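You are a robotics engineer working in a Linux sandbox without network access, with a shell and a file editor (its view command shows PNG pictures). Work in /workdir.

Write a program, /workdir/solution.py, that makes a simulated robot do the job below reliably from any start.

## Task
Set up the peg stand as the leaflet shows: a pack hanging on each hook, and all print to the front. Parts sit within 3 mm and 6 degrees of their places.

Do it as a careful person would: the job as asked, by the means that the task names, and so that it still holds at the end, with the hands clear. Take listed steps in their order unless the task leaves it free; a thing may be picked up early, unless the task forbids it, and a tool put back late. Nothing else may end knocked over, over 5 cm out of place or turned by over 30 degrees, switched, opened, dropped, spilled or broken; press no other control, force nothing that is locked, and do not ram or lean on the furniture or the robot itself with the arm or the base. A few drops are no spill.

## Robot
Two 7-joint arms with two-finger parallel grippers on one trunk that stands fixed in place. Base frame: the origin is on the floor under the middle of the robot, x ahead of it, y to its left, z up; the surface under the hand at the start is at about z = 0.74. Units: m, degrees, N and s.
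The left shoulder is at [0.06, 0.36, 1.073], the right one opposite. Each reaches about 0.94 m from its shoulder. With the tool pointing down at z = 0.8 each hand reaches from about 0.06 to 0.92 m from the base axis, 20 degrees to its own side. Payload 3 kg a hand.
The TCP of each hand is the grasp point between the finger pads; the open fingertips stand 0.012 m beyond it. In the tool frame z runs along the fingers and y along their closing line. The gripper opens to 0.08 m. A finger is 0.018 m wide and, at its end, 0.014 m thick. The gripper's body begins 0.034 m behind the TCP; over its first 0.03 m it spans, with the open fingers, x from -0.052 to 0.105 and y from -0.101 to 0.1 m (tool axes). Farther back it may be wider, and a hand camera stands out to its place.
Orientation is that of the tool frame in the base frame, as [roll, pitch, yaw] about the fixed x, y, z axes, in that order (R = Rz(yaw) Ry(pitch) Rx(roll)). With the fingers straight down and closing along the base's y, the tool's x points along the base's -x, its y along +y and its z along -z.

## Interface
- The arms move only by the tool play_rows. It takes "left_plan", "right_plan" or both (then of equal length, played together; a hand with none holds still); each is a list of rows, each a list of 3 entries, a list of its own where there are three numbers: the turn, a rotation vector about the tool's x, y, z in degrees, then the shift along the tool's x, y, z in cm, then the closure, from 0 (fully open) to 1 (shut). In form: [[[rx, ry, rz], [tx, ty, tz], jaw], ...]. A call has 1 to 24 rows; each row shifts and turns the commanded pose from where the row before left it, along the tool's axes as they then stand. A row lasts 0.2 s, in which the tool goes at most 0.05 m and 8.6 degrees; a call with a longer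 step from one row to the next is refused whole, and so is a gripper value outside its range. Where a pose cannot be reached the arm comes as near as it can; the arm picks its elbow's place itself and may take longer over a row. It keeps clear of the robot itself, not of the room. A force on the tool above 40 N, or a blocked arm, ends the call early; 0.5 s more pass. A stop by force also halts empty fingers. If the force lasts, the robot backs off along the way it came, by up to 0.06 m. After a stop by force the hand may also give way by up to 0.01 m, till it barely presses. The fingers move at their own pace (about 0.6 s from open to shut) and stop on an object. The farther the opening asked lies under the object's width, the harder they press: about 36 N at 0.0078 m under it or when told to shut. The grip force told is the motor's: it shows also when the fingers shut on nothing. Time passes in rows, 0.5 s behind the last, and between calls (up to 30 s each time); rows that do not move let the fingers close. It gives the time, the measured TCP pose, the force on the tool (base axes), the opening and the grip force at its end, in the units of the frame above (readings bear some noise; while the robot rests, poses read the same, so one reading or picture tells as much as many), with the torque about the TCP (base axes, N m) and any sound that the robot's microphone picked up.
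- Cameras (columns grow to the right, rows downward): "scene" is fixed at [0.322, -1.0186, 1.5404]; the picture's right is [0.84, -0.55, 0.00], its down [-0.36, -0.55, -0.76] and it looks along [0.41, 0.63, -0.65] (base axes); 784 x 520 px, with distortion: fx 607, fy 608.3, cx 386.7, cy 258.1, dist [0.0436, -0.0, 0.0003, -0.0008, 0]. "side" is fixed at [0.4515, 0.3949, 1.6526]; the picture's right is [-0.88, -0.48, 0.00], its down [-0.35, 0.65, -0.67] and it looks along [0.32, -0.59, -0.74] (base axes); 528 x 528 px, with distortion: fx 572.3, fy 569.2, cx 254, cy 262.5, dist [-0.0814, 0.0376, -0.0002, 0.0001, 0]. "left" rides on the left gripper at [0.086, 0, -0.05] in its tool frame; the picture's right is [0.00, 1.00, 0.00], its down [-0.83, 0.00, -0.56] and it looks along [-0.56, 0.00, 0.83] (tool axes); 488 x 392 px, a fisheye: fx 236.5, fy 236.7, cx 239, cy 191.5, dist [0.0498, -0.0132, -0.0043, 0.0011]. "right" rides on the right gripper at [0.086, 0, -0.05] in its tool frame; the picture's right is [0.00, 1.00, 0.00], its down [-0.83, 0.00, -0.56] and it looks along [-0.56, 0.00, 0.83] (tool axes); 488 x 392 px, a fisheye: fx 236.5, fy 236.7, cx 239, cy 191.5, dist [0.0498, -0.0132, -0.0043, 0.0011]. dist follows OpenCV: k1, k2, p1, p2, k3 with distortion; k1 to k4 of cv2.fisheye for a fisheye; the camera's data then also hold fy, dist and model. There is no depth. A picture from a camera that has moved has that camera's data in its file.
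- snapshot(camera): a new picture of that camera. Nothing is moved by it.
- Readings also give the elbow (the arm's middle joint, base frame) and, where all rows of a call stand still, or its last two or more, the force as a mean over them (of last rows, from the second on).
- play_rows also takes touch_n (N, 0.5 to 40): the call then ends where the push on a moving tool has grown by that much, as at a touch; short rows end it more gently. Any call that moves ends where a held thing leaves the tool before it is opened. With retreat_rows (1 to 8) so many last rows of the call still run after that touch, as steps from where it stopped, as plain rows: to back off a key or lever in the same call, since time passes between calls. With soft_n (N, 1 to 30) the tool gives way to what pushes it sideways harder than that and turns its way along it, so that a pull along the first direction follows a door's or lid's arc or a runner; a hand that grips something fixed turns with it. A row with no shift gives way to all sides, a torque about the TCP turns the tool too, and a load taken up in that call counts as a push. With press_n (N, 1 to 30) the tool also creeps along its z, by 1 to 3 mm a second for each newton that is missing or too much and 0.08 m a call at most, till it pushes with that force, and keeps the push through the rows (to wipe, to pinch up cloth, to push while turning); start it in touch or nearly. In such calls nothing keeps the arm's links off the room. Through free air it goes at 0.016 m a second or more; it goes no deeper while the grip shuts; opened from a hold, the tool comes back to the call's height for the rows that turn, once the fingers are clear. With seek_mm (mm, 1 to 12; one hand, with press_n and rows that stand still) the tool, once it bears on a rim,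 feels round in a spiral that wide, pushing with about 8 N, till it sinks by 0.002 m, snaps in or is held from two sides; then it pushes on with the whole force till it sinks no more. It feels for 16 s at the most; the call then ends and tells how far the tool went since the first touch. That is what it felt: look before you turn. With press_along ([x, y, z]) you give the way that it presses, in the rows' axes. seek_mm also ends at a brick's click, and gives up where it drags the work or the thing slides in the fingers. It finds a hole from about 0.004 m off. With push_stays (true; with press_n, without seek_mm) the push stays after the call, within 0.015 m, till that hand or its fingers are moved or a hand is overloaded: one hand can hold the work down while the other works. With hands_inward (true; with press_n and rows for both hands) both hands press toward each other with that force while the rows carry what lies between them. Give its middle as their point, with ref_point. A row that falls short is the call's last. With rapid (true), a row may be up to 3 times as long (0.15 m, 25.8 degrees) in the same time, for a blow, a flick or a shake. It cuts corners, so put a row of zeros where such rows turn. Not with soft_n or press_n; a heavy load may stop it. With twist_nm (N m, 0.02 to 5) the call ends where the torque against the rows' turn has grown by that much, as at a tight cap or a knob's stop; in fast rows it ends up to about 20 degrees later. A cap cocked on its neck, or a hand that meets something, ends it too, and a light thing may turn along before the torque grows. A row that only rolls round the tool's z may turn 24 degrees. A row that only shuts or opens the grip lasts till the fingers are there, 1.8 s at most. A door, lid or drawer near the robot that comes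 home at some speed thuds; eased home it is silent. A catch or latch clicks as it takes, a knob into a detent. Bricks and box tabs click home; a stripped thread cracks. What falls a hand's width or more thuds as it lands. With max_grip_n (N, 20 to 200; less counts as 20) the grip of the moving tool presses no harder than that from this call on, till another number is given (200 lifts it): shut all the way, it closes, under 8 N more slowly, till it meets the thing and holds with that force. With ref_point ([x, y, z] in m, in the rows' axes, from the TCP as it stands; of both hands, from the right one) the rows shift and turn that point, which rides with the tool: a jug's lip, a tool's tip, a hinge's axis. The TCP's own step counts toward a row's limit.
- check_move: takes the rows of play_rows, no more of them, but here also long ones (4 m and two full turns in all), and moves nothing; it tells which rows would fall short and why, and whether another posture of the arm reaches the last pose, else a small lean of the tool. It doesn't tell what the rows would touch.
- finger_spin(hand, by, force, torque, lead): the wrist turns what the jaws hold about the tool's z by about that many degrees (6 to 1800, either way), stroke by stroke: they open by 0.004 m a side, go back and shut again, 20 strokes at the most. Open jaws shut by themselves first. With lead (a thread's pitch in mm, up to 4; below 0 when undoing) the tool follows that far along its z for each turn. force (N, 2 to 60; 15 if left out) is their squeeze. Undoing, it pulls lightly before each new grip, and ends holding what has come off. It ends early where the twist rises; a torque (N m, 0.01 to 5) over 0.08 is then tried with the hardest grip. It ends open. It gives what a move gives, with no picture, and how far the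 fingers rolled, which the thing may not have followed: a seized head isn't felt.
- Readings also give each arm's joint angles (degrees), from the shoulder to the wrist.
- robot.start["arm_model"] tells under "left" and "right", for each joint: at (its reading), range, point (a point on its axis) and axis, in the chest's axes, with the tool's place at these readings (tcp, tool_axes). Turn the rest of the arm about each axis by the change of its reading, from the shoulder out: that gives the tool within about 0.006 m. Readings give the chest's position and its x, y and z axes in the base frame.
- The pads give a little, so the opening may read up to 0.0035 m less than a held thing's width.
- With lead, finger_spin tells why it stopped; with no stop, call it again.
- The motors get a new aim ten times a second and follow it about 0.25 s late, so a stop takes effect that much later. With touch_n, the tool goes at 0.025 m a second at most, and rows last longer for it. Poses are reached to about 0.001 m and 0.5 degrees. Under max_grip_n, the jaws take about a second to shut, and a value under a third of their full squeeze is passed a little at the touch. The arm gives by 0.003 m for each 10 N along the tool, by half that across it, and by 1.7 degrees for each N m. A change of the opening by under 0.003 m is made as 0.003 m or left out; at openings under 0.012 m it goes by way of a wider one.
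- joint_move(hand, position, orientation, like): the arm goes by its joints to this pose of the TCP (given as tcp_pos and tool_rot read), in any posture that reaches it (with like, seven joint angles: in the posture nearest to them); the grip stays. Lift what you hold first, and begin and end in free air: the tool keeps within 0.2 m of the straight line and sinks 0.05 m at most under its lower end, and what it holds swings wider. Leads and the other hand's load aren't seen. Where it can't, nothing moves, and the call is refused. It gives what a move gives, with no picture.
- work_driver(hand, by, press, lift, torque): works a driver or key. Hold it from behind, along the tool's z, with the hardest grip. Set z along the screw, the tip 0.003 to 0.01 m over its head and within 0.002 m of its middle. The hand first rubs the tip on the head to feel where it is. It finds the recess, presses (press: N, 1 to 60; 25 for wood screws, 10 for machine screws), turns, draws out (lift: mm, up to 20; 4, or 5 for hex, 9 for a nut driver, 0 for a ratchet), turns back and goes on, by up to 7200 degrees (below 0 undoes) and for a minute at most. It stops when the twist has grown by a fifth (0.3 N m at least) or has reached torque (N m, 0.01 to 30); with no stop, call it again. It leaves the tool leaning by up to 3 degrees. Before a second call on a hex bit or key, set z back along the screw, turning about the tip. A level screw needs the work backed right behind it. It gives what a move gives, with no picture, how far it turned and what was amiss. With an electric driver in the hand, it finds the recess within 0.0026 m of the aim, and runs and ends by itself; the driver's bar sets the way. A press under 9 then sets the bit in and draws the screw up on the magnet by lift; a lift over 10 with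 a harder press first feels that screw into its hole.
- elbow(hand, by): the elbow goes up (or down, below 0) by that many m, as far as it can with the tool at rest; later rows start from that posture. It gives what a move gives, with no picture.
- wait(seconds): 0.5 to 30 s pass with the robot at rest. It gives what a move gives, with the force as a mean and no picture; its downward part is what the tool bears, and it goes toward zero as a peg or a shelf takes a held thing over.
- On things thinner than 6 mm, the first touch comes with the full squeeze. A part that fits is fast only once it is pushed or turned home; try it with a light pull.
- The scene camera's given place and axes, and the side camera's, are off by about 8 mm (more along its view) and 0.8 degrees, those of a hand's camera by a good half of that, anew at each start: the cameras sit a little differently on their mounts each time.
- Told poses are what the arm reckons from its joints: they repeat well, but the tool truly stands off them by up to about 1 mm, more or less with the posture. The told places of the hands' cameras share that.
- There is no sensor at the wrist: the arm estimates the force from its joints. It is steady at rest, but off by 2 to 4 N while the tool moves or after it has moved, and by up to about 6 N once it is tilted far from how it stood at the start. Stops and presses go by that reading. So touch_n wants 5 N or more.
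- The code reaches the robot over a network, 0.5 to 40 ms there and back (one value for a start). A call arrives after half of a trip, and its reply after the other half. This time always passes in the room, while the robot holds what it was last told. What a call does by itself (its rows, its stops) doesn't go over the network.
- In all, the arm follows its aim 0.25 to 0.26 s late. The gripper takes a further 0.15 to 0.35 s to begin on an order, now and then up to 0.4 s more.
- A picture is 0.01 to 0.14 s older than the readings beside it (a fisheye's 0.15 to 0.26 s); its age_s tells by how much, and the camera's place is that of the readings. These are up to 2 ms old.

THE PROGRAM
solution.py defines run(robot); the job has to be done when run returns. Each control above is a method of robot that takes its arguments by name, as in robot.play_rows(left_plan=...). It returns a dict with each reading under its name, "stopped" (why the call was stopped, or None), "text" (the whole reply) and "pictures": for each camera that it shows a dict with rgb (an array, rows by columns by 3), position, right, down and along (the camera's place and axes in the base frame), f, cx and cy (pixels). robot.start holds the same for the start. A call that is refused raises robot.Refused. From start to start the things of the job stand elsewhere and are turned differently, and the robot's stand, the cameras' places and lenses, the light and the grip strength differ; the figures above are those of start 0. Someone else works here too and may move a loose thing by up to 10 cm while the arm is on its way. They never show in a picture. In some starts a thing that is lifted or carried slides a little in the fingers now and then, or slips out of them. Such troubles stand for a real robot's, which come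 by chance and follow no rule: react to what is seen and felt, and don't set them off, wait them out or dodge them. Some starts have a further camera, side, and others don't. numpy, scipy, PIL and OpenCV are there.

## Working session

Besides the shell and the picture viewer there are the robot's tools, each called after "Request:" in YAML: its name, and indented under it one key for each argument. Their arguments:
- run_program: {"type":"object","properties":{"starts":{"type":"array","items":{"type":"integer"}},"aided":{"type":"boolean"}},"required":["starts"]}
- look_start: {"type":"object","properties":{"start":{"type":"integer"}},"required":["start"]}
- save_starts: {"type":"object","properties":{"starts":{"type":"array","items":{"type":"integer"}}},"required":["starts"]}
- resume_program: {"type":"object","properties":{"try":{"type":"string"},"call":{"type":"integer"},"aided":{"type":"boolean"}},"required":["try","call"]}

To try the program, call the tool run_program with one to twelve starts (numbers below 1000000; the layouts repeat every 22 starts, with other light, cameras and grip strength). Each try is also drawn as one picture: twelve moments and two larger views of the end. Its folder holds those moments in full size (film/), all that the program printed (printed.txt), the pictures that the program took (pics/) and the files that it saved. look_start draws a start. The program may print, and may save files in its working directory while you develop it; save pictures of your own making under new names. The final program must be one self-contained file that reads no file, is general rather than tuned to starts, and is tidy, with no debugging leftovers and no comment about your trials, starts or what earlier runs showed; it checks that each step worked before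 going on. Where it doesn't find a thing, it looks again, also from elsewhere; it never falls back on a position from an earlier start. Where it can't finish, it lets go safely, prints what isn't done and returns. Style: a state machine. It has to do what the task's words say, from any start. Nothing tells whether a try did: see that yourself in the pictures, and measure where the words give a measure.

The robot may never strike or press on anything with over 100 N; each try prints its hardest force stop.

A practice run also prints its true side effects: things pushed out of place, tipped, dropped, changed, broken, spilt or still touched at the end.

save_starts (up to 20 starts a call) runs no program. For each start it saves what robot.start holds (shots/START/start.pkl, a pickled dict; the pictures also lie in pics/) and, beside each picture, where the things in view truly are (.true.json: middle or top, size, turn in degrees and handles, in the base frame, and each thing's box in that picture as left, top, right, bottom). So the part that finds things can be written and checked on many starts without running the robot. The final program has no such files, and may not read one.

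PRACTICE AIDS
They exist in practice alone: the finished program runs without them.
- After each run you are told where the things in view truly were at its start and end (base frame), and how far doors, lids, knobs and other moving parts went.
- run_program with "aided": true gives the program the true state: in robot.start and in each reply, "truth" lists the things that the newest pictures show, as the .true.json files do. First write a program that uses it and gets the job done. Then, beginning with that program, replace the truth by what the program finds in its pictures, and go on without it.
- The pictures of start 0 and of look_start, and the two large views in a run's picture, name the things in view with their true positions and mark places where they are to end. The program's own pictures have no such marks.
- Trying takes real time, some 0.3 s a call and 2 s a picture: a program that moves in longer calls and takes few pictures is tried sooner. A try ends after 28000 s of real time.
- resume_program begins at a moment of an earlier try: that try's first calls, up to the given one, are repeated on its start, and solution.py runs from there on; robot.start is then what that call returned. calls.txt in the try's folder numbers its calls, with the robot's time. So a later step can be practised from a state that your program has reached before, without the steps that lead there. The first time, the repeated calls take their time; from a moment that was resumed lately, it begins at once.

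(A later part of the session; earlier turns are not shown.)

```bash
cd /workdir && cat src/d_arm.py src/e_scene.py
```

```text
# ---------------------------------------------------------------- arms

class Trouble(Exception):
    """A step didn't go as planned."""


class FellShort(Trouble):
    """The arm didn't get to a pose."""


DOWN = pose(np.diag([-1.0, 1.0, -1.0]))
FULL_OPENING = 0.08
WRIST_TO_TCP = 0.207


def tool(place, yaw=0, tilt=0):
    """The hand pointing down, its fingers swung by tilt towards the direction yaw."""
    return moved(about(Z, yaw) @ about(Y, -tilt) @ DOWN, np.array(place, float))


def backed(hand, distance):
    return hand @ pose(place=[0, 0, -distance])


class Kinematics:
    """The arm's joints, for telling beforehand which poses it reaches with ease."""

    def __init__(self, model, chest):
        self.zero, self.limits = np.array(model["at"]) * DEG, np.array(model["range"]) * DEG
        self.points = transform(chest, np.array(model["point"]))
        self.axes = unit(np.array(model["axis"]) @ chest[:3, :3].T)
        self.hand = chest @ pose(turn(turn_vector(np.array(model["tool_axes"]).T)), model["tcp"])
        self.shoulder = self.points[0]
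        self.span = length(self.points[3] - self.shoulder) + length(self.points[5] - self.points[3])
        self.cross = np.cross(np.eye(3), self.axes[:, None])

    def forward(self, joints):
        """The hand's poses, and a point on and the direction of each joint's axis."""
        rotation, place = np.tile(np.eye(3), (len(joints), 1, 1)), np.zeros((len(joints), 3))
        points, axes = [], []
        angles = (joints - self.zero).T[..., None, None]
        for angle, point, axis, cross in zip(angles, self.points, self.axes, self.cross):
            points.append(rotation @ point + place)
            axes.append(rotation @ axis)
            rotation = rotation @ (np.eye(3) + np.sin(angle) * cross + (1 - np.cos(angle)) * cross @ cross)
            place = points[-1] - rotation @ point
        return pose(rotation, place) @ self.hand, np.stack(points, 1), np.stack(axes, 1)

    def may_reach(self, hands):
        return length(hands[..., :3, 3] - WRIST_TO_TCP * hands[..., :3, 2] - self.shoulder) < self.span + 0.09

    def _first_guess(self, hands):
        wrist = hands[:, :3, 3] - WRIST_TO_TCP * hands[:, :3, 2] - self.shoulder
        joints = np.tile(np.array([0, 15, 0, 100, 0, 65, 0]) * DEG, (len(hands), 1))
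        joints[:, 0] = np.arctan2(wrist[:, 1], wrist[:, 0])
        guess, _, axes = self.forward(joints)
        upright = turn(swing(hands[:, :3, 2], guess[:, :3, 2])) @ hands[:, :3, :3]
        joints[:, 6] = (turn_vector(upright @ np.swapaxes(guess[:, :3, :3], 1, 2)) * axes[:, 6]).sum(1)
        return joints

    def solve(self, hands, seeds=None):
        """Joint angles with the elbow up, and how awkward each pose is (infinite: out of reach)."""
        joints = self._first_guess(hands) if seeds is None else seeds.copy()
        freedom = np.array([1, 1, 0.3, 1, 1, 1, 1])
        for _ in range(26):
            now, points, axes = self.forward(joints)
            error = np.hstack([hands[:, :3, 3] - now[:, :3, 3], 0.3 * turn_vector(hands @ inverse(now))])
            columns = np.concatenate([np.cross(axes, now[:, None, :3, 3] - points), 0.3 * axes], -1) * freedom[:, None]
            damping = 0.2 * np.minimum(length(error), 0.08) + 1e-5
            normal = np.swapaxes(columns, 1, 2) @ columns + np.eye(6) * damping[:, None, None]
            step = (columns @ np.linalg.solve(normal, error[..., None]))[..., 0] * freedom
            joints += step / np.maximum(abs(step).max(1, keepdims=True) / 0.4, 1)
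            joints[:, :6] = np.clip(joints[:, :6], self.limits[:6, 0], self.limits[:6, 1])
            joints[:, 3] = np.maximum(joints[:, 3], 24 * DEG)
        if seeds is None:
            lowest_roll = self.limits[6].mean() - math.pi
            joints[:, 6] = lowest_roll + (joints[:, 6] - lowest_roll) % (2 * math.pi)
        spare_reach = self.span - length(points[:, 5] - self.shoulder)
        spare_turn = np.minimum(joints - self.limits[:, 0], self.limits[:, 1] - joints).min(1) / DEG
        strain = (ramp(spare_reach, 0.03, 0) + ramp(spare_reach, 0.008, 0) + ramp(spare_turn, 25, 5)
                  + 0.7 * ramp(joints[:, 5] / DEG, 20, 0) + 0.7 * ramp(abs(joints[:, 4]) / DEG, 60, 120))
        is_reached = (length(error) < 0.5 * MM) & (spare_reach > 1.5 * MM) & (spare_turn > 5)
        return joints, np.where(is_reached, strain, np.inf)

    def limbs(self, joints):
        """Boxes round the forearm and the wrist."""
        _, points, axes = self.forward(joints)
        wrist, across = points[:, 5], axes[:, 5]
        offset = points[:, 6] - wrist
        offset = unit(offset - (offset * axes[:, 6]).sum(1, keepdims=True) * axes[:, 6])
        frames = [pose(np.stack([way, across, np.cross(way, across)], -1), wrist + way * ahead)
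                  for way, ahead in ((axes[:, 4], -0.16), (offset, 0.044))]
        return Boxes(np.stack(frames, 1), np.array([[0.21, 0.1, 0.055], [0.09, 0.06, 0.06]]))


class Arm:
    """One arm: its readings, its moves, its camera and what it holds."""

    def __init__(self, robot, side):
        start = robot.start
        self.robot, self.side = robot, side
        chest = pose(np.array(start["chest axes"]).T, start["chest position"])
        self.kinematics = Kinematics(start["arm_model"][side], chest)
        self.held = self.grasp = self.grip = None
        self.camera = self.other = None
        self.read(start)
        self.aim, self.closure = self.pose, 0.0

    def read(self, reply):
        rotation = Rotation.from_euler("xyz", reply[self.side + "_tool_rot"], degrees=True).as_matrix()
        self.pose = pose(rotation, reply[self.side + "_tcp_pos"])
        self.joints = np.array(reply[self.side + "_joint angles"]) * DEG
        self.width = reply[self.side + "_gripper_width"]
        if self.held:
            self.held.pose = self.pose @ self.grip

    @property
    def solid(self):
        limbs = self.kinematics.limbs(self.joints[None])
        return Boxes.join([hand_boxes(self.width).at(self.pose), Boxes(limbs.poses[0], limbs.halves)])

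    def hold(self, thing):
        """Note that the thing, where it is now, rides with this hand."""
        self.held, self.grip, thing.carrier = thing, inverse(self.pose) @ thing.pose, self

    def clamped(self, frame):
        """The nearest pose of the held thing that lies flat between the pads."""
        meant, closing, tcp = frame @ self.grasp.pose, self.pose[:3, 1], self.pose[:3, 3]
        flat = nudged(frame, np.r_[0, 0, 0, swing(meant[:3, 1], closing)], tcp)
        return moved(flat, closing * (closing @ (tcp - (flat @ self.grasp.pose)[:3, 3])))

    def may_hold(self, frame):
        """Whether the held thing can have slid to this pose."""
        return length((frame @ inverse(self.grip))[:3, 3] - self.pose[:3, 3]) < 15 * MM

    def slack(self, down=4, aside=0, pivot=3):
        """How far the held thing may have moved (mm, degrees): it slides, mostly down, and turns between the pads."""
        closing, lever = self.pose[:3, 1], self.held.middle - self.pose[:3, 3]
        slides = [np.r_[(Z - closing * closing[2]) * down * MM, 0, 0, 0],
                  np.r_[np.cross(Z, closing) * aside * MM, 0, 0, 0],
                  np.r_[np.cross(closing, lever), closing] * pivot * DEG]
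        return np.linalg.cholesky(sum(np.outer(slide, slide) for slide in slides) + spread_of(0.4, 0.4, 0.3, 0.3) ** 2)

    def carrying(self, thing_poses):
        """The hand's poses that put the held thing at those poses."""
        return thing_poses @ inverse(self.grip)

    def _play(self, rows, **options):
        reply = self.robot.play_rows(**{self.side + "_plan": rows}, **options)
        self.read(reply)
        if reply["stopped"]:
            self.aim = self.pose
        if self.held and ("left the tool" in (reply["stopped"] or "") or self.width < self.grasp.least_width):
            thing = self.held
            self.let_go()
            if not thing.carrier:
                thing.lose()
            raise Trouble(f"the {thing.name} slipped out of the fingers")
        return reply["stopped"]

    def _still_row(self):
        return [[0, 0, 0], [0, 0, 0], self.closure]

    def _rows(self, hands, step, corners):
        rows, last = [], self.aim
        for hand in hands:
            rotation, offset = turn_vector(inverse(last) @ hand), hand[:3, 3] - last[:3, 3]
            count = math.ceil(max(length(offset) / step, length(rotation) / min(8 * DEG, 5 * step), 1e-6))
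            for k in range(count):
                axes = last[:3, :3] @ turn(rotation * k / count)
                rows.append([(rotation / count / DEG).tolist(), (offset @ axes / count * 100).tolist(), self.closure])
            if corners:
                rows.append(self._still_row())
            last = hand
        return rows

    def _arrive(self, goal):
        """Later rows start from the goal, unless the arm fell short of it."""
        is_reached = length(goal[:3, 3] - self.pose[:3, 3]) < 8 * MM and angle_between(goal, self.pose) < 5
        self.aim = goal if is_reached else self.pose

    def feel(self, hands, step=0.004, touch=8):
        """Go slowly through these poses till a touch; tell whether there was one."""
        rows = self._rows(hands, step, corners=False)
        for first in range(0, len(rows), 24):
            if self._play(rows[first:first + 24], touch_n=touch):
                return True
        self._arrive(hands[-1])
        return False

    def push(self, hands, step=0.01, corners=True):
        """Go through these poses, also against a light contact."""
        rows = self._rows(hands, step, corners)
        for first in range(0, len(rows), 24):
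            stopped = self._play(rows[first:first + 24])
            if stopped:
                raise Trouble(f"the {self.side} arm was stopped: {stopped}")
        self._arrive(hands[-1])

    def move(self, hands, step=0.01, corners=True):
        """Go through these poses in free air, and see that the last one is reached."""
        goal = hands[-1]
        for _ in range(3):
            self.push(hands, step, corners)
            error = self.pose[:3, 3] - goal[:3, 3]
            if length(error) < 2 * MM and angle_between(self.pose, goal) < 0.8:
                self.aim = nudged(goal, 0.35 * np.r_[error, turn_vector(self.pose @ inverse(goal))], goal[:3, 3])
                return
            self.aim, hands = self.pose, [goal]
            if length(error) > 0.03 or angle_between(self.pose, goal) > 10:
                break
        if length(error) > 4 * MM or angle_between(self.pose, goal) > 2:
            raise FellShort(f"the {self.side} arm fell short of a pose")

    def wipe(self, offset, force):
        """Slide the fingertips by a level offset while they press down."""
        rows = self._rows([moved(self.aim, offset)], 0.004, corners=False)
        for first in range(0, len(rows), 20):
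            down = (-self.pose[2, :3]).tolist()
            if self._play([self._still_row()] * 4 + rows[first:first + 20], press_n=force, press_along=down):
                break
        self.aim = self.pose

    def jaws(self, width, **options):
        self.closure = float(np.clip(1 - width / FULL_OPENING, 0, 1))
        self._play([self._still_row()] * 3, **options)

    def let_go(self):
        thing, self.held = self.held, None
        thing.carrier = self.other if self.other.held is thing else None
        self.jaws(self.grasp.opening)

    def straighten(self):
        """Bring the elbow back over the arm where it has swung far round. The hand must be in free air."""
        if abs(self.joints[2]) > 40 * DEG:
            (joints,), _ = self.kinematics.solve(self.pose[None])
            angles = Rotation.from_matrix(self.pose[:3, :3]).as_euler("xyz", degrees=True)
            self.read(self.robot.joint_move(hand=self.side, position=self.pose[:3, 3].tolist(),
                                            orientation=angles.tolist(), like=(joints / DEG).tolist()))
            self.aim = self.pose

    def look(self):
        """A picture from the hand's camera, once the hand has come to rest."""
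        self._play([self._still_row()])
        picture = self.robot.snapshot(camera=self.side)["pictures"][self.side]
        self.camera = self.camera or Camera(picture, self.pose)
        robot_parts = Boxes.join([finger_boxes(self.width).at(self.pose), self.other.solid])
        return View(self.camera, picture["rgb"], self.pose, robot_parts)


# ---------------------------------------------------------------- the room as it is known

STILL = spread_of(8, 0.6, 0.3, 6)
FREE = spread_of(4, 4, 5, 5)
SURE = spread_of(2, 0.6, 0.15, 0.7)
ASTRAY = spread_of(45, 0, 0, 10)
CONVINCING, PLAIN = 0.6, 1.2
OVER_FRAME = box((-110, 30), 150, (BASE_TOP, 280))
UNDER_BAR = box((-90, 40), 128, (0, 110))

Fit = namedtuple("Fit", "merit pose edges_met", defaults=[0])


class Scene:
    """All things, where they are, and where they are to go."""

    def __init__(self):
        self.table = None
        self.frame, self.leaflet = Thing("frame", FRAME), Thing("leaflet", LEAFLET)
        self.header, self.holder, self.rack = Thing("header", HEADER), Thing("holder", HOLDER), Thing("rack", RACK)
        self.hooks = [Thing("hook", HOOK) for _ in range(3)]
        self.packs = [Thing(f"{colour} pack", PACKS[colour]) for colour in ("red", "blue", "yellow")]
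        self.things = [self.frame, self.leaflet, self.holder, self.rack, self.header] + self.packs + self.hooks
        self.parts = self.hooks + self.packs + [self.header]

    def known(self, *but):
        return [thing for thing in self.things if thing.pose is not None and thing not in but]

    def obstacles(self, *but):
        """The table, whatever may stand beside it, and the known things."""
        corners = self.table.layers(np.zeros(1))[0][[0, -1], [0, -1]] / MM
        (near, right, top), (far, left, _) = corners
        room = [box((near, far), (right, left), (0, top)), box((0, far), (left + 120, left + 500), (0, 2000))]
        return Boxes.join(room + [thing.solid for thing in self.known(*but)])

    def hook_place(self, slot):
        """Slots count from the left."""
        return self.frame.pose @ shift(0, (1 - slot) * HOOK_PITCH, BAR_TOP)

    def pack_place(self, slot):
        """A pack hangs square to its prong, which sags a little."""
        hook = self.hook_in(slot)
        side = (inverse(self.frame.pose) @ hook.pose)[1, 3] / MM if hook else (1 - slot) * HOOK_PITCH
        middle = shift(-PACK_AHEAD, side, BAR_TOP - PRONG_DROP - 0.6 - HANG_HEIGHT + PACK_HEIGHT / 2)
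        return self.frame.pose @ middle @ about(Y, -PRONG_SAG) @ shift(0, 0, -PACK_HEIGHT / 2)

    def header_place(self):
        return self.frame.pose @ shift(0, 0, SLOT_FLOOR)

    def rack_places(self, pitches):
        seats = [self.rack.pose @ shift(0, k * RACK_PITCH, RACK_TOP) for k in pitches]
        return [seat @ about(Z, yaw) for seat in seats for yaw in (0, 180)]

    def hook_in(self, slot):
        return next((hook for hook in self.hooks if is_placed(hook, self.hook_place(slot))), None)

    def is_over_frame(self, thing):
        return thing in self.parts and OVER_FRAME.at(self.frame.pose).contain(thing.middle[None])[0]

    def hanging_slot(self, thing):
        """The slot on whose prong a pack is threaded, if any."""
        if thing in self.packs:
            for slot in range(3):
                x, y, z = (inverse(self.hook_place(slot)) @ thing.pose @ shift(0, 0, HOLE_MIDDLE))[:3, 3] / MM
                if -PRONG_REACH - 2 < x < 0 and abs(y) < 10 and abs(z + PRONG_DROP) < 12:
                    return slot
        return None

    def measure(self, priors, views, reach=4, calibrate=False):
        """Fit things to pictures. The frame may have been moved, and what it bears goes along with it."""
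        frame, before = self.frame, self.frame.pose
        borne = [thing for thing in self.known(*priors) if self.is_over_frame(thing) and not thing.carrier]
        if frame in priors:
            frame.pose = self.settled(frame)
        met = fit_edges(priors, views, self.known(), reach, calibrate)
        if met.get(frame, 1) < 0.4:
            self.follow(frame, views, ASTRAY)
        for thing in borne:
            thing.pose = frame.pose @ inverse(before) @ thing.pose
        return met

    def settled(self, thing):
        """The thing's pose put right on what it rests on; None if it is far from any rest."""
        rests = [moved(rest, Z * TABLE_Z) for rest in thing.shape.rests]
        if thing in self.parts:
            if self.is_over_frame(thing):
                rests = [moved(rest, Z * BASE_TOP * MM) for rest in rests]
            if thing not in self.packs:
                rests.append(pose(place=Z * (TABLE_Z + (HOLDER_FLOOR if thing is self.header else RACK_TOP) * MM)))
        rests = np.array(rests)
        tilts = swing(rests[:, 2, :3] @ thing.pose[:3, :3].T, Z)
        level = nudged(thing.pose, np.hstack([0 * tilts, tilts]), thing.middle)
        drops = rests[:, 2, 3] - level[:, 2, 3]
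        misfit = np.hypot(length(tilts) / (15 * DEG), drops / (9 * MM)) + 9 * (rests[:, 2, :3] @ thing.pose[2, :3] < 0)
        best = misfit.argmin()
        return moved(level[best], Z * drops[best]) if misfit[best] < 1 or thing not in self.parts else None

    def _polish(self, thing, evidence, start, reach, may_flip=True):
        """The edge fit from a start, with its merit; one that rests properly is preferred to a free one."""
        thing.pose = start
        if thing.carrier:
            trials = [(thing.carrier.clamped(start), thing.carrier.slack(), 0.3)]
        else:
            trials = [(self.settled(thing), STILL, 0.15)] + [(start, FREE, 0)] * (thing in self.parts)
        results = []
        for thing.pose, freedom, bonus in trials:
            if thing.pose is not None:
                met = fit_edges({thing: freedom}, evidence.views, self.known(), reach)[thing]
                found = evidence.facing(thing.pose) if may_flip else thing.pose
                results.append(Fit(met + evidence.support(found) + bonus, found, met))
        return max(results, key=lambda fit: fit.merit)

    def follow(self, thing, views, spread, searches=1):
        """Measure a thing that is about where it was; tell whether it is really there."""
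        evidence, before = Evidence(thing.shape, views, self.known(thing), self.table), thing.pose
        options = 4 if thing in self.parts else 8, not (thing.carrier or self.is_over_frame(thing))
        best = self._polish(thing, evidence, before, *options)
        if thing is self.header:
            spread = block_diag(np.eye(3) - np.outer(before[:3, 1], before[:3, 1]), np.eye(3)) @ spread
        if best.edges_met < 0.8:
            fits = [self._polish(thing, evidence, start, *options)
                    for start in evidence.climb(np.array([before] * searches), spread, tries=60)]
            better = [fit for fit in fits if fit.merit > 1.12 * best.merit + 0.02
                      and (not thing.carrier or thing.carrier.may_hold(fit.pose))]
            best = max(better, key=lambda fit: fit.merit, default=best)
        offset = evidence.header_offset(best.pose) if thing is self.header else 0
        if abs(offset) > 3:
            best = self._polish(thing, evidence, best.pose @ shift(0, offset, 0), *options)
        is_there = best.merit > CONVINCING or best.edges_met > 0.7
        thing.pose = best.pose if is_there else before
        return is_there

    def track(self, thing, views, base=None):
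        """Measure how a thing sits in the hand, and tell whether it is there. A slide has to show plainly to count."""
        evidence, arm, before = Evidence(thing.shape, views, self.known(thing), self.table), thing.carrier, thing.pose
        firm = arm.slack(down=0, pivot=1)

        def firm_fit(reach):
            met = fit_edges({thing: firm}, views, self.known(), reach)[thing]
            return Fit(met + evidence.support(thing.pose), thing.pose, met)

        unslid, thing.pose = firm_fit(4), before
        is_there = self.follow(thing, views, arm.slack())
        if not is_there or firm_fit(2).edges_met < 0.5:
            is_there = self.follow(thing, views, arm.slack(down=7, aside=7, pivot=12), searches=10)
        if not is_there:
            return False
        if not is_near(thing, before, 4, 4):
            self.follow(thing, views, 2 * arm.slack())
        has_risen = thing.pose[2, 3] > unslid.pose[2, 3] + MM
        if firm_fit(2).merit < unslid.merit + 0.06 + 0.09 * has_risen:
            thing.pose = unslid.pose
        if base:
            self.measure({thing: firm, base: SURE}, views, 2)
        return True

    def drop_missing(self, views):
        """Forget the places of loose things that are no longer there; tell whether there were any."""
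        missing = [thing for thing in self.known(self.frame, self.holder, self.rack) if not thing.carrier
                   and self.is_missing(thing, views) and not self.follow(thing, views, STILL)]
        for thing in missing:
            thing.lose()
        return bool(missing)

    def update(self, views):
        """Search the pictures for all things that are not known, or no longer where they were."""
        self.drop_missing(views)
        for thing in self.things:
            if thing is self.holder and thing.pose is None:
                self.find_full_holder(views)
            if thing.pose is None:
                self.find(thing, views)

    def find_full_holder(self, views):
        """The header and its holder hide much of each other, so they are first looked for as one."""
        both = Thing("full holder", FULL_HOLDER)
        if self.header.pose is None and self.find(both, views):
            self.holder.pose, self.header.pose = both.pose, both.pose @ shift(0, 0, HOLDER_FLOOR)

    def is_in_sight(self, thing, views):
        """Whether some picture shows a good part of the thing."""
        seen, whole = (np.array([Evidence(thing.shape, [view], others).weigh(thing.pose[None])[1][0] for view in views])
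                       for others in (self.known(thing), []))
        return (seen > np.maximum(0.3 * whole, 300)).any()

    def is_missing(self, thing, views):
        """Whether the thing's place is well in sight and plainly doesn't show it."""
        (score,), (seen,) = Evidence(thing.shape, views, self.known(thing)).weigh(thing.pose[None])
        return seen > 250 and score < -0.5 * seen

    def likely_poses(self, thing):
        """Seats in which the thing may be, apart from standing or lying somewhere."""
        seats = [] if thing.last_pose is None else [thing.last_pose]
        if thing in self.hooks and self.rack.pose is not None:
            seats += self.rack_places(np.linspace(-1.3, 1.3, 27))
        if thing is self.header and self.holder.pose is not None:
            seats.append(self.holder.pose @ shift(0, 0, HOLDER_FLOOR))
        if self.frame.pose is not None:
            if thing in self.hooks:
                seats += [self.frame.pose @ shift(0, y, BAR_TOP + z)
                          for y in np.arange(-119, 120, 8.5) for z in (0, 8, 17)]
            if thing in self.packs:
                seats += [self.pack_place(slot) @ shift(x, 0, 0) for slot in range(3) for x in (-15, 0, 15)]
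            if thing is self.header:
                seats.append(self.header_place())
        return np.array(seats).reshape(-1, 4, 4)

    def find(self, thing, views):
        """Search the pictures for a thing in any pose; tell whether it was found."""
        shape, others = thing.shape, self.known(thing)
        evidence = Evidence(shape, views, others, self.table, doubt=0.05)
        tumbles = len(shape.rests) > 1
        bands = [([0.008, 0.025, 0.045], 4), ([0.07, 0.11, 0.16], 1)] if tumbles else [([0.005, shape.middle[2]], 3)]
        places = np.concatenate([evidence.peaks(self.table.layers(heights), count) for heights, count in bands])
        floors = (TABLE_Z, TABLE_Z + BASE_TOP * MM) if tumbles else (TABLE_Z,)
        guesses = [resting_poses(shape, places, floors), self.likely_poses(thing)]
        reach = shape.radius / MM / 5
        best = self._refine(thing, evidence, np.concatenate(guesses),
                            spread_of(reach, 2, 4, 8) if tumbles else spread_of(reach, 0, 0, 8))
        if tumbles and best.merit < 1.2 and len(places):
            turns = pose(Rotation.random(1200, random_state=1).as_matrix())
            tumbled = self._refine(thing, evidence, centred(shape, turns, places), spread_of(reach, reach, 10, 10))
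            best = max(best, tumbled, key=lambda fit: fit.merit)
        thing.pose = best.pose if best.merit > CONVINCING else None
        thing.is_dim = thing.pose is not None and thing in self.parts and best.merit < PLAIN
        return thing.pose is not None or self.is_still_seated(thing, views)

    def is_still_seated(self, thing, views):
        """A hook on the bar hardly stands out from the leaflet, but its edges tell whether it is where it was."""
        if thing in self.hooks and thing.last_pose is not None:
            vacant = [self.hook_place(slot) for slot in range(3) if not self.hook_in(slot)]
            thing.pose = thing.last_pose
            if any(is_placed(thing, place) for place in vacant) and self.follow(thing, views, STILL):
                return True
            thing.pose = None
        return False

    def _refine(self, thing, evidence, guesses, spread):
        """The best fit that comes of some guesses and neither floats nor lies inside something else."""
        others, results = self.obstacles(thing), [Fit(0, None)]

        def gaps(poses):
            return abs(thing.shape.solid.at(poses).clearance(others))

        if thing in self.parts and len(guesses):
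            guesses = guesses[gaps(guesses) < 12 * MM]
        if len(guesses):
            count = 32 if thing in self.hooks else 10
            climbed = evidence.climb(evidence.best(guesses, count), spread, stride=2)
            scores = evidence.weigh(climbed)[0]
            for candidate, score in zip(climbed[:count * 2 // 5], scores):
                if score > max(0.5 * scores.max(), 70):
                    fit = self._polish(thing, evidence, candidate, 3 if thing in self.parts else 8)
                    if thing not in self.parts or gaps(fit.pose)[0] < 4.5 * MM:
                        results.append(Fit(fit.merit * (score / scores.max() * min(score / 900, 1)) ** 0.3, fit.pose))
        return max(results, key=lambda fit: fit.merit)


def is_near(thing, place, millimetres, degrees):
    return (thing.pose is not None and angle_between(thing.pose, place) < degrees
            and length(thing.middle - transform(place, thing.shape.middle[None])[0]) < millimetres * MM)


def is_placed(thing, place):
    """Whether a thing sits free at a place, as closely as the task asks."""
    return is_near(thing, place, 3, 6) and not thing.carrier
```

```bash
cd /workdir && cat src/g_skills.py
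```

```text
# ---------------------------------------------------------------- skills

PARKED = {"left": tool((0.42, 0.33, 1.10)), "right": tool((0.42, -0.5, 1.10))}
SURVEY_POSTS = {
    "right": [tool((0.55, -0.30, 1.07), 0, -5), tool((0.58, 0.07, 1.05), 15), tool((0.73, -0.13, 1.11), -70),
              tool((0.56, -0.63, 1.05), -5, -5), tool((0.74, -0.67, 1.09), 75)],
    "left": [tool((0.58, 0.08, 1.05), -15), tool((0.72, 0.21, 1.07), -75, 5), tool((0.68, -0.07, 1.07), 20)]}
GENTLE_GRIP, FULL_GRIP = 20, 200
DRAG_FORCE = 10
BEFORE_FRAME = 140
HEADER_SIDESTEPS = [(0, 0), (0.4, 0), (-0.4, 0), (0, 0.6), (0, -0.6), (0.8, 0.3), (-0.8, -0.3), (0.4, -0.9),
                    (-0.4, 0.9), (1.3, 0), (-1.3, 0), (0, 0)]


class Skills:
    """The steps that the job is made of. Each checks itself and raises Trouble where it fails."""

    def __init__(self, robot):
        self.left, self.right = self.arms = Arm(robot, "left"), Arm(robot, "right")
        self.left.other, self.right.other = self.right, self.left
        self.scene = Scene()
        self.planner = Planner(self.scene, self.arms)
        self.watcher = None

    # ---- getting about

    def try_travel(self, arm, goal):
        path = [goal] if self.scene.frame.pose is None else self.planner.path(arm, goal)
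        if not path:
            return False
        self.watcher = None
        try:
            arm.move(path, step=0.035, corners=False)
        except FellShort:
            return False
        return True

    def travel(self, arm, goal):
        if not self.try_travel(arm, goal):
            raise Trouble(f"the {arm.side} arm can't get to where it is needed")

    def park(self, arm):
        if not arm.held and length(arm.pose[:3, 3] - PARKED[arm.side][:3, 3]) > 0.02:
            self.travel(arm, PARKED[arm.side])
            arm.straighten()

    def withdraw(self, arm):
        """Bring the hand, with what it holds, out from among things."""
        near = Boxes.join([thing.solid for thing in self.scene.known(arm.held)] + [arm.other.solid])
        if self.planner.moving_parts(arm).at(arm.pose).clearance(near)[0] < 0.016:
            arm.feel(arm.carrying(np.array(self.planner.way_out(arm.held)[1:])) if arm.held
                     else [backed(arm.pose, STAND_OFF)], step=0.005, touch=15)

    # ---- looking

    def survey(self, offset):
        """Look over the whole table, calibrate the cameras on the frame, and find all things."""
        scene, views = self.scene, {}
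        for arm in (self.right, self.left):
            self.park(arm.other)
            views[arm] = [arm.look() for post in SURVEY_POSTS[arm.side] if self.try_travel(arm, moved(post, offset))]
        every = views[self.right] + views[self.left]
        if scene.frame.pose is None:
            scene.table = Table(every)
            if not scene.find(scene.frame, views[self.right]):
                return
            scene.measure({scene.frame: spread_of(10, 0.6, 0.2, 5)}, views[self.right], 8, calibrate=True)
            scene.measure({scene.frame: spread_of(0.3, 0.3, 0.05, 0.1)}, views[self.left], 8, calibrate=True)
        self.make_out(every)

    def make_out(self, views):
        """Search the pictures for what is missing. What shows only dimly is sought anew from close by."""
        self.scene.update(views)
        for thing in self.scene.parts:
            visited = []
            while (thing.pose is not None and thing.is_dim
                   and all(length(thing.middle - spot) > 0.03 for spot in visited)):
                visited.append(thing.middle)
                outline, thing.pose = thing.outline, None
                closer = self.look_around(outline, 0.14 + thing.shape.radius, 2) if len(visited) < 4 else []
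                if closer:
                    views = views + closer
                    self.scene.find(thing, views)
            thing.is_dim = False

    def face(self, arm, points, distance, preference):
        """Go to the best place for seeing some points; tell whether one was reached."""
        return any(self.try_travel(arm, hand) for hand in self.planner.viewpoints(arm, points, distance, preference))

    def look_around(self, points, distance, count):
        """Pictures of some points from different sides, by the nearer of the free hands."""
        middle = points.mean(0)
        arm = min(self.arms, key=lambda arm: length(middle - arm.kinematics.shoulder) + bool(arm.held))
        self.park(arm.other)
        views = []

        def preference(ways):
            taken = [unit(view.frame[:3, 3] - middle) for view in views]
            return 3 * abs(ways[:, 2] - 0.75) + sum(2.5 * ramp(ways @ way, 0.5, 1) for way in taken)

        for _ in range(count):
            if self.face(arm, points, distance, preference):
                views.append(arm.look())
        return views

    def watch(self, arm, *later_poses):
        """A hand sees what it holds edge-on, so the other hand is brought to look from the side."""
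        thing, closing = arm.held, arm.pose[:3, 1]
        points = transform(np.array([thing.pose, *later_poses]), thing.shape.points[::12]).reshape(-1, 3)
        if not arm.other.held and self.face(arm.other, points, 0.14 + thing.shape.radius, lambda ways: (
                4 * ramp(abs(ways @ closing), 0.85, 0.2) + 4 * ramp(ways[:, 2], 0.5, 0.2))):
            self.watcher = arm.other

    def looks(self, arm):
        return [arm.look()] + ([self.watcher.look()] if self.watcher is arm.other else [])

    def inspect(self, arm, base=None):
        """Measure how the held thing sits in the hand, and with it the thing that it is to go on."""
        scene, thing, views = self.scene, arm.held, self.looks(arm)
        if base:
            expected = base.pose
            scene.measure({base: SURE}, views)
            if not is_near(base, expected, 8, 4):
                raise Trouble(f"the {base.name} has moved")
        if scene.is_in_sight(thing, views):
            if not scene.track(thing, views, base):
                raise Trouble(f"the {thing.name} can't be made out in the hand")
            arm.hold(thing)
        return views

    def align(self, arm, base, relative):
        """Bring the held thing to a pose that is given in the axes of another thing."""
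        for _ in range(3):
            self.inspect(arm, base)
            goal = base.pose @ relative
            close = is_near(arm.held, goal, 3, 3)
            if not is_near(arm.held, goal, 15, 12):
                break
            arm.move([arm.carrying(goal)], step=0.005)
            if close:
                return
        raise Trouble(f"the {arm.held.name} keeps moving in the hand")

    # ---- taking

    def grasp(self, thing, step, views=()):
        """Come round a thing, looking again on the way, and shut the fingers on it."""
        arm, grasp, planned = step.arm, step.grasp, thing.pose
        views = list(views)

        def hand():
            return leant(thing.pose @ grasp.pose, step.site.lean)

        def look_again():
            views.insert(0, arm.look())
            if not self.scene.follow(thing, views, thing.carrier.slack() if thing.carrier else STILL):
                if not thing.carrier:
                    thing.lose()
                raise Trouble(f"the {thing.name} is not where it was")
            if thing.carrier:
                thing.carrier.hold(thing)
            if not is_near(thing, planned, 10, 10):
                raise Trouble(f"the {thing.name} has moved")
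            if len(views) == 1 and self.scene.drop_missing(views):
                raise Trouble("something has been moved")

        arm.grasp = grasp
        arm.jaws(grasp.opening)
        self.travel(arm, backed(hand(), STAND_OFF))
        for here, there in ((STAND_OFF, 0.025), (0.025, 0)):
            look_again()
            arm.move([backed(hand(), here)])
            if arm.feel([backed(hand(), there)], step=0.005) and length(arm.pose[:3, 3] - hand()[:3, 3]) > 3 * MM:
                raise Trouble(f"the fingers met something on the way to the {thing.name}")
        aimed = hand()[:3, 3]
        look_again()
        if thing in self.scene.hooks:  # between the fingers a hook shows too little of itself to tell its distance
            sight = unit(aimed - views[0].frame[:3, 3])
            thing.pose = moved(thing.pose, sight * (sight @ (aimed - hand()[:3, 3])))
        arm.push([hand()])
        askew = angle_between(step.site.lean, np.eye(3)) > 1
        delicate = thing in self.scene.packs or grasp.width > 0.06 or askew or grasp.rough
        arm.jaws(0, max_grip_n=GENTLE_GRIP if delicate else FULL_GRIP)
        if arm.width < grasp.least_width or abs(arm.width - grasp.width) > 4.5 * MM and not grasp.rough:
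            arm.jaws(grasp.opening)
            raise Trouble(f"the fingers didn't get hold of the {thing.name}")
        arm.hold(thing)

    def pick(self, thing, step):
        arm = step.arm
        self.park(arm.other)
        self.grasp(thing, step)
        start = arm.aim
        way = [moved(start, place[:3, 3] - thing.pose[:3, 3]) for place in self.planner.way_out(thing)[1:]]
        if arm.feel(way, step=0.004, touch=14):
            arm.feel([start])
            arm.let_go()
            raise Trouble(f"the {thing.name} is stuck")
        thing.pose = arm.clamped(thing.pose)
        if thing is self.scene.header and arm.grasp.width < 0.06:
            arm.hold(thing)
            arm.jaws(0, max_grip_n=FULL_GRIP)
        arm.hold(thing)

    def hand_over(self, thing, step):
        giver, taker = thing.carrier, step.arm
        self.park(taker)
        self.travel(giver, giver.carrying(step.site.way[0]))
        self.watch(giver)
        views = self.inspect(giver)
        if not is_near(thing, step.site.way[0], 10, 6):
            raise Trouble(f"the {thing.name} has slid in the fingers")
        self.grasp(thing, step, views)
        self.release(giver)

    def drag(self, thing, step):
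        """Slide a lying thing along the table under the shut fingers."""
        arm, (start, *_, end) = step.arm, step.site.way
        self.park(arm.other)
        self.travel(arm, backed(thing.pose @ step.grasp.pose, STAND_OFF))
        if not self.scene.follow(thing, [arm.look()], STILL) or not is_near(thing, start, 10, 10):
            raise Trouble(f"the {thing.name} has moved")
        arm.jaws(0)
        hand = thing.pose @ step.grasp.pose
        arm.feel([hand], step=0.004, touch=7)
        if length(arm.pose[:3, 3] - hand[:3, 3]) < 8 * MM:
            arm.wipe(end[:3, 3] - start[:3, 3], DRAG_FORCE)
            thing.pose = end
        arm.feel([backed(arm.pose, STAND_OFF)], step=0.005, touch=15)
        arm.jaws(FULL_OPENING)

    # ---- putting

    def release(self, arm):
        arm.let_go()
        arm.feel([backed(arm.aim, STAND_OFF)], step=0.005, touch=15)

    def put(self, thing, site):
        """Bring the held thing to a site, let go there and draw back. The frame is neared from its front."""
        arm, scene = thing.carrier, self.scene
        base = scene.rack if site.kind == "rack" else scene.frame
        way, grip = inverse(base.pose) @ np.array(site.way), arm.grip
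        self.park(arm.other)
        if site.kind in ("bar", "posts"):
            self.try_travel(arm, arm.carrying(base.pose @ shift(-BEFORE_FRAME, 0, 0) @ way[-1]))
        self.travel(arm, arm.carrying(site.way[-1]))
        self.watch(arm, site.way[0])
        if scene.drop_missing(self.inspect(arm)):
            raise Trouble("something has been moved")
        if length(arm.grip[:3, 3] - grip[:3, 3]) > 2 * MM or angle_between(arm.grip, grip) > 3:
            if np.isinf(self.planner.costs_as_held(arm, [site])[0]):
                raise Trouble(f"the {thing.name} has slid in the fingers")
        if site.kind == "table":
            self.set_down(arm, site.way)
        elif site.kind == "prong":
            self.hang_pack(arm, way)
        elif site.kind == "posts":
            self.insert_header(arm, way)
        else:
            self.seat_hook(arm, base, way)
        self.release(arm)
        return arm

    def set_down(self, arm, way):
        arm.move([arm.carrying(way[-1]), arm.carrying(moved(way[0], 12 * MM * Z))])
        arm.feel([arm.carrying(moved(way[0], -1.5 * MM * Z))], step=0.002, touch=6)
        if arm.held.pose[2, 3] - way[0][2, 3] > 5 * MM:
            raise Trouble(f"the {arm.held.name} came down on something")

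    def seat_hook(self, arm, base, way):
        """Put the longer front plate over the edge first, draw it up to the edge, then go down between the studs."""
        hook, seat, offset = arm.held, way[0], np.zeros(3)
        sidesteps = iter([1.3, -2.6, 3.7, -4.8])

        def hands(*corners):
            return [arm.carrying(base.pose @ seat @ shift(*offset + [x, 0, height])) for x, height in corners]

        def height_now():
            return (inverse(base.pose @ seat) @ hook.pose)[2, 3] / MM

        self.align(arm, base, way[-1] @ shift(-2, 0, 0))
        if arm.feel(hands((-2, 25)), step=0.002, touch=7):
            raise Trouble("the hook came down on the edge")
        self.align(arm, base, seat @ shift(-1, 0, 24))
        for attempt in range(6):
            start = min(height_now() + 3, 24)
            arm.push(hands((0, start)) if start < 16 else hands((0.7, 24)), step=0.003)
            arm.feel(hands((0, -2)) if start < 16 else hands((0.7, 15), (0, 13), (0, -2)), step=0.0015, touch=10)
            self.inspect(arm)
            if height_now() < (3.5 if self.watcher else 5 + attempt) or attempt == 5:
                break
            arm.push([moved(arm.pose, 3 * MM * Z)], step=0.003)
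            offset += [0.7, 0, 0] if height_now() > 17 else [0, next(sidesteps, 0), 0]
        if height_now() > 14:
            raise Trouble("the hook doesn't go down on its seat")

    def hang_pack(self, arm, way):
        frame = self.scene.frame
        self.align(arm, frame, way[-1])
        if arm.feel(arm.carrying(frame.pose @ way[-2:0:-1]), step=0.005):
            raise Trouble(f"the {arm.held.name} caught on the hook")
        self.align(arm, frame, way[1])
        arm.feel([arm.carrying(frame.pose @ way[0])], step=0.002)

    def insert_header(self, arm, way):
        """Come down on the posts. Where an end stays on its rim, ease off and try a little to the side."""
        frame, header, seat = self.scene.frame, arm.held, way[0]
        self.align(arm, frame, way[2])
        arm.feel([arm.carrying(frame.pose @ way[1])], step=0.003)
        self.align(arm, frame, way[1])
        left, last_slope, is_in_slots = 0, 0, False
        for back, aside in HEADER_SIDESTEPS:
            now = inverse(frame.pose @ seat) @ header.pose
            height, slope = now[2, 3] / MM, now[2, 1]
            higher_end = height + HEADER_HALF * abs(slope)
            if higher_end < (7 if is_in_slots else 2.5):
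                return
            if abs(now[1, 3]) > 8 * MM:
                break
            is_in_slots = higher_end < 11
            if is_in_slots:
                goal = moved(arm.pose, -(height + 1.5) * MM * Z)
            else:
                if abs(slope) > 0.6 * DEG:
                    left -= np.sign(slope) * (0.3 if slope * last_slope < 0 else 0.6)
                    aside, last_slope = 0, slope
                aim = frame.pose @ seat @ shift(back, left + aside, 0)
                arm.push([arm.carrying(aim @ shift(0, 0, min(height + 2, 20)) @ about(X, slope / DEG))], step=0.003)
                goal = arm.carrying(aim @ shift(0, 0, -1.5))
            arm.feel([goal], step=0.0015, touch=6)
            self.inspect(arm, frame)
        raise Trouble("the header doesn't go into its slots")

    def lay_aside(self, arm):
        """Put the held thing on a free spot of the table, as it is held, and let go."""
        self.withdraw(arm)
        for site in self.planner.lay_downs(arm):
            if self.try_travel(arm, arm.carrying(site.way[-1])):
                break
        lowest = self.planner.moving_parts(arm).at(arm.pose).lowest()
        arm.feel([moved(arm.pose, (TABLE_Z - lowest) * Z)], step=0.003, touch=6)
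        self.release(arm)

    def check(self, thing, arm):
        """See where a thing is that the hand has just let go of."""
        scene, views = self.scene, self.looks(arm)
        if not scene.follow(thing, views, FREE):
            thing.lose()
            raise Trouble(f"the {thing.name} didn't stay where it was put")
        if scene.is_over_frame(thing):
            scene.measure({thing: FREE, scene.frame: SURE}, views)

    def examine(self, things, distance, count):
        """Measure things again from several sides."""
        scene = self.scene
        views = self.look_around(np.concatenate([thing.outline for thing in things]), distance, count)
        if views:
            scene.measure({scene.frame: 3 * SURE}, views, 6)
            for thing in things:
                scene.follow(thing, views, FREE)
            self.make_out(views)
            found = {thing: FREE / 3 for thing in things if thing.pose is not None}
            scene.measure(found | {scene.frame: SURE}, views, 3)
        return bool(views)

    def search(self, thing, radius):
        """Look for a lost thing round the place where it was last."""
        last = transform(thing.last_pose, thing.shape.middle[None])[0]
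        ring = np.r_[last[:2], TABLE_Z + 0.03] + radius * np.array([X, -X, Y, -Y, 0 * Z])
        views = self.look_around(np.vstack([ring, last, last]), 0.15 + 1.2 * radius, 3)
        if views:
            self.make_out(views)
```

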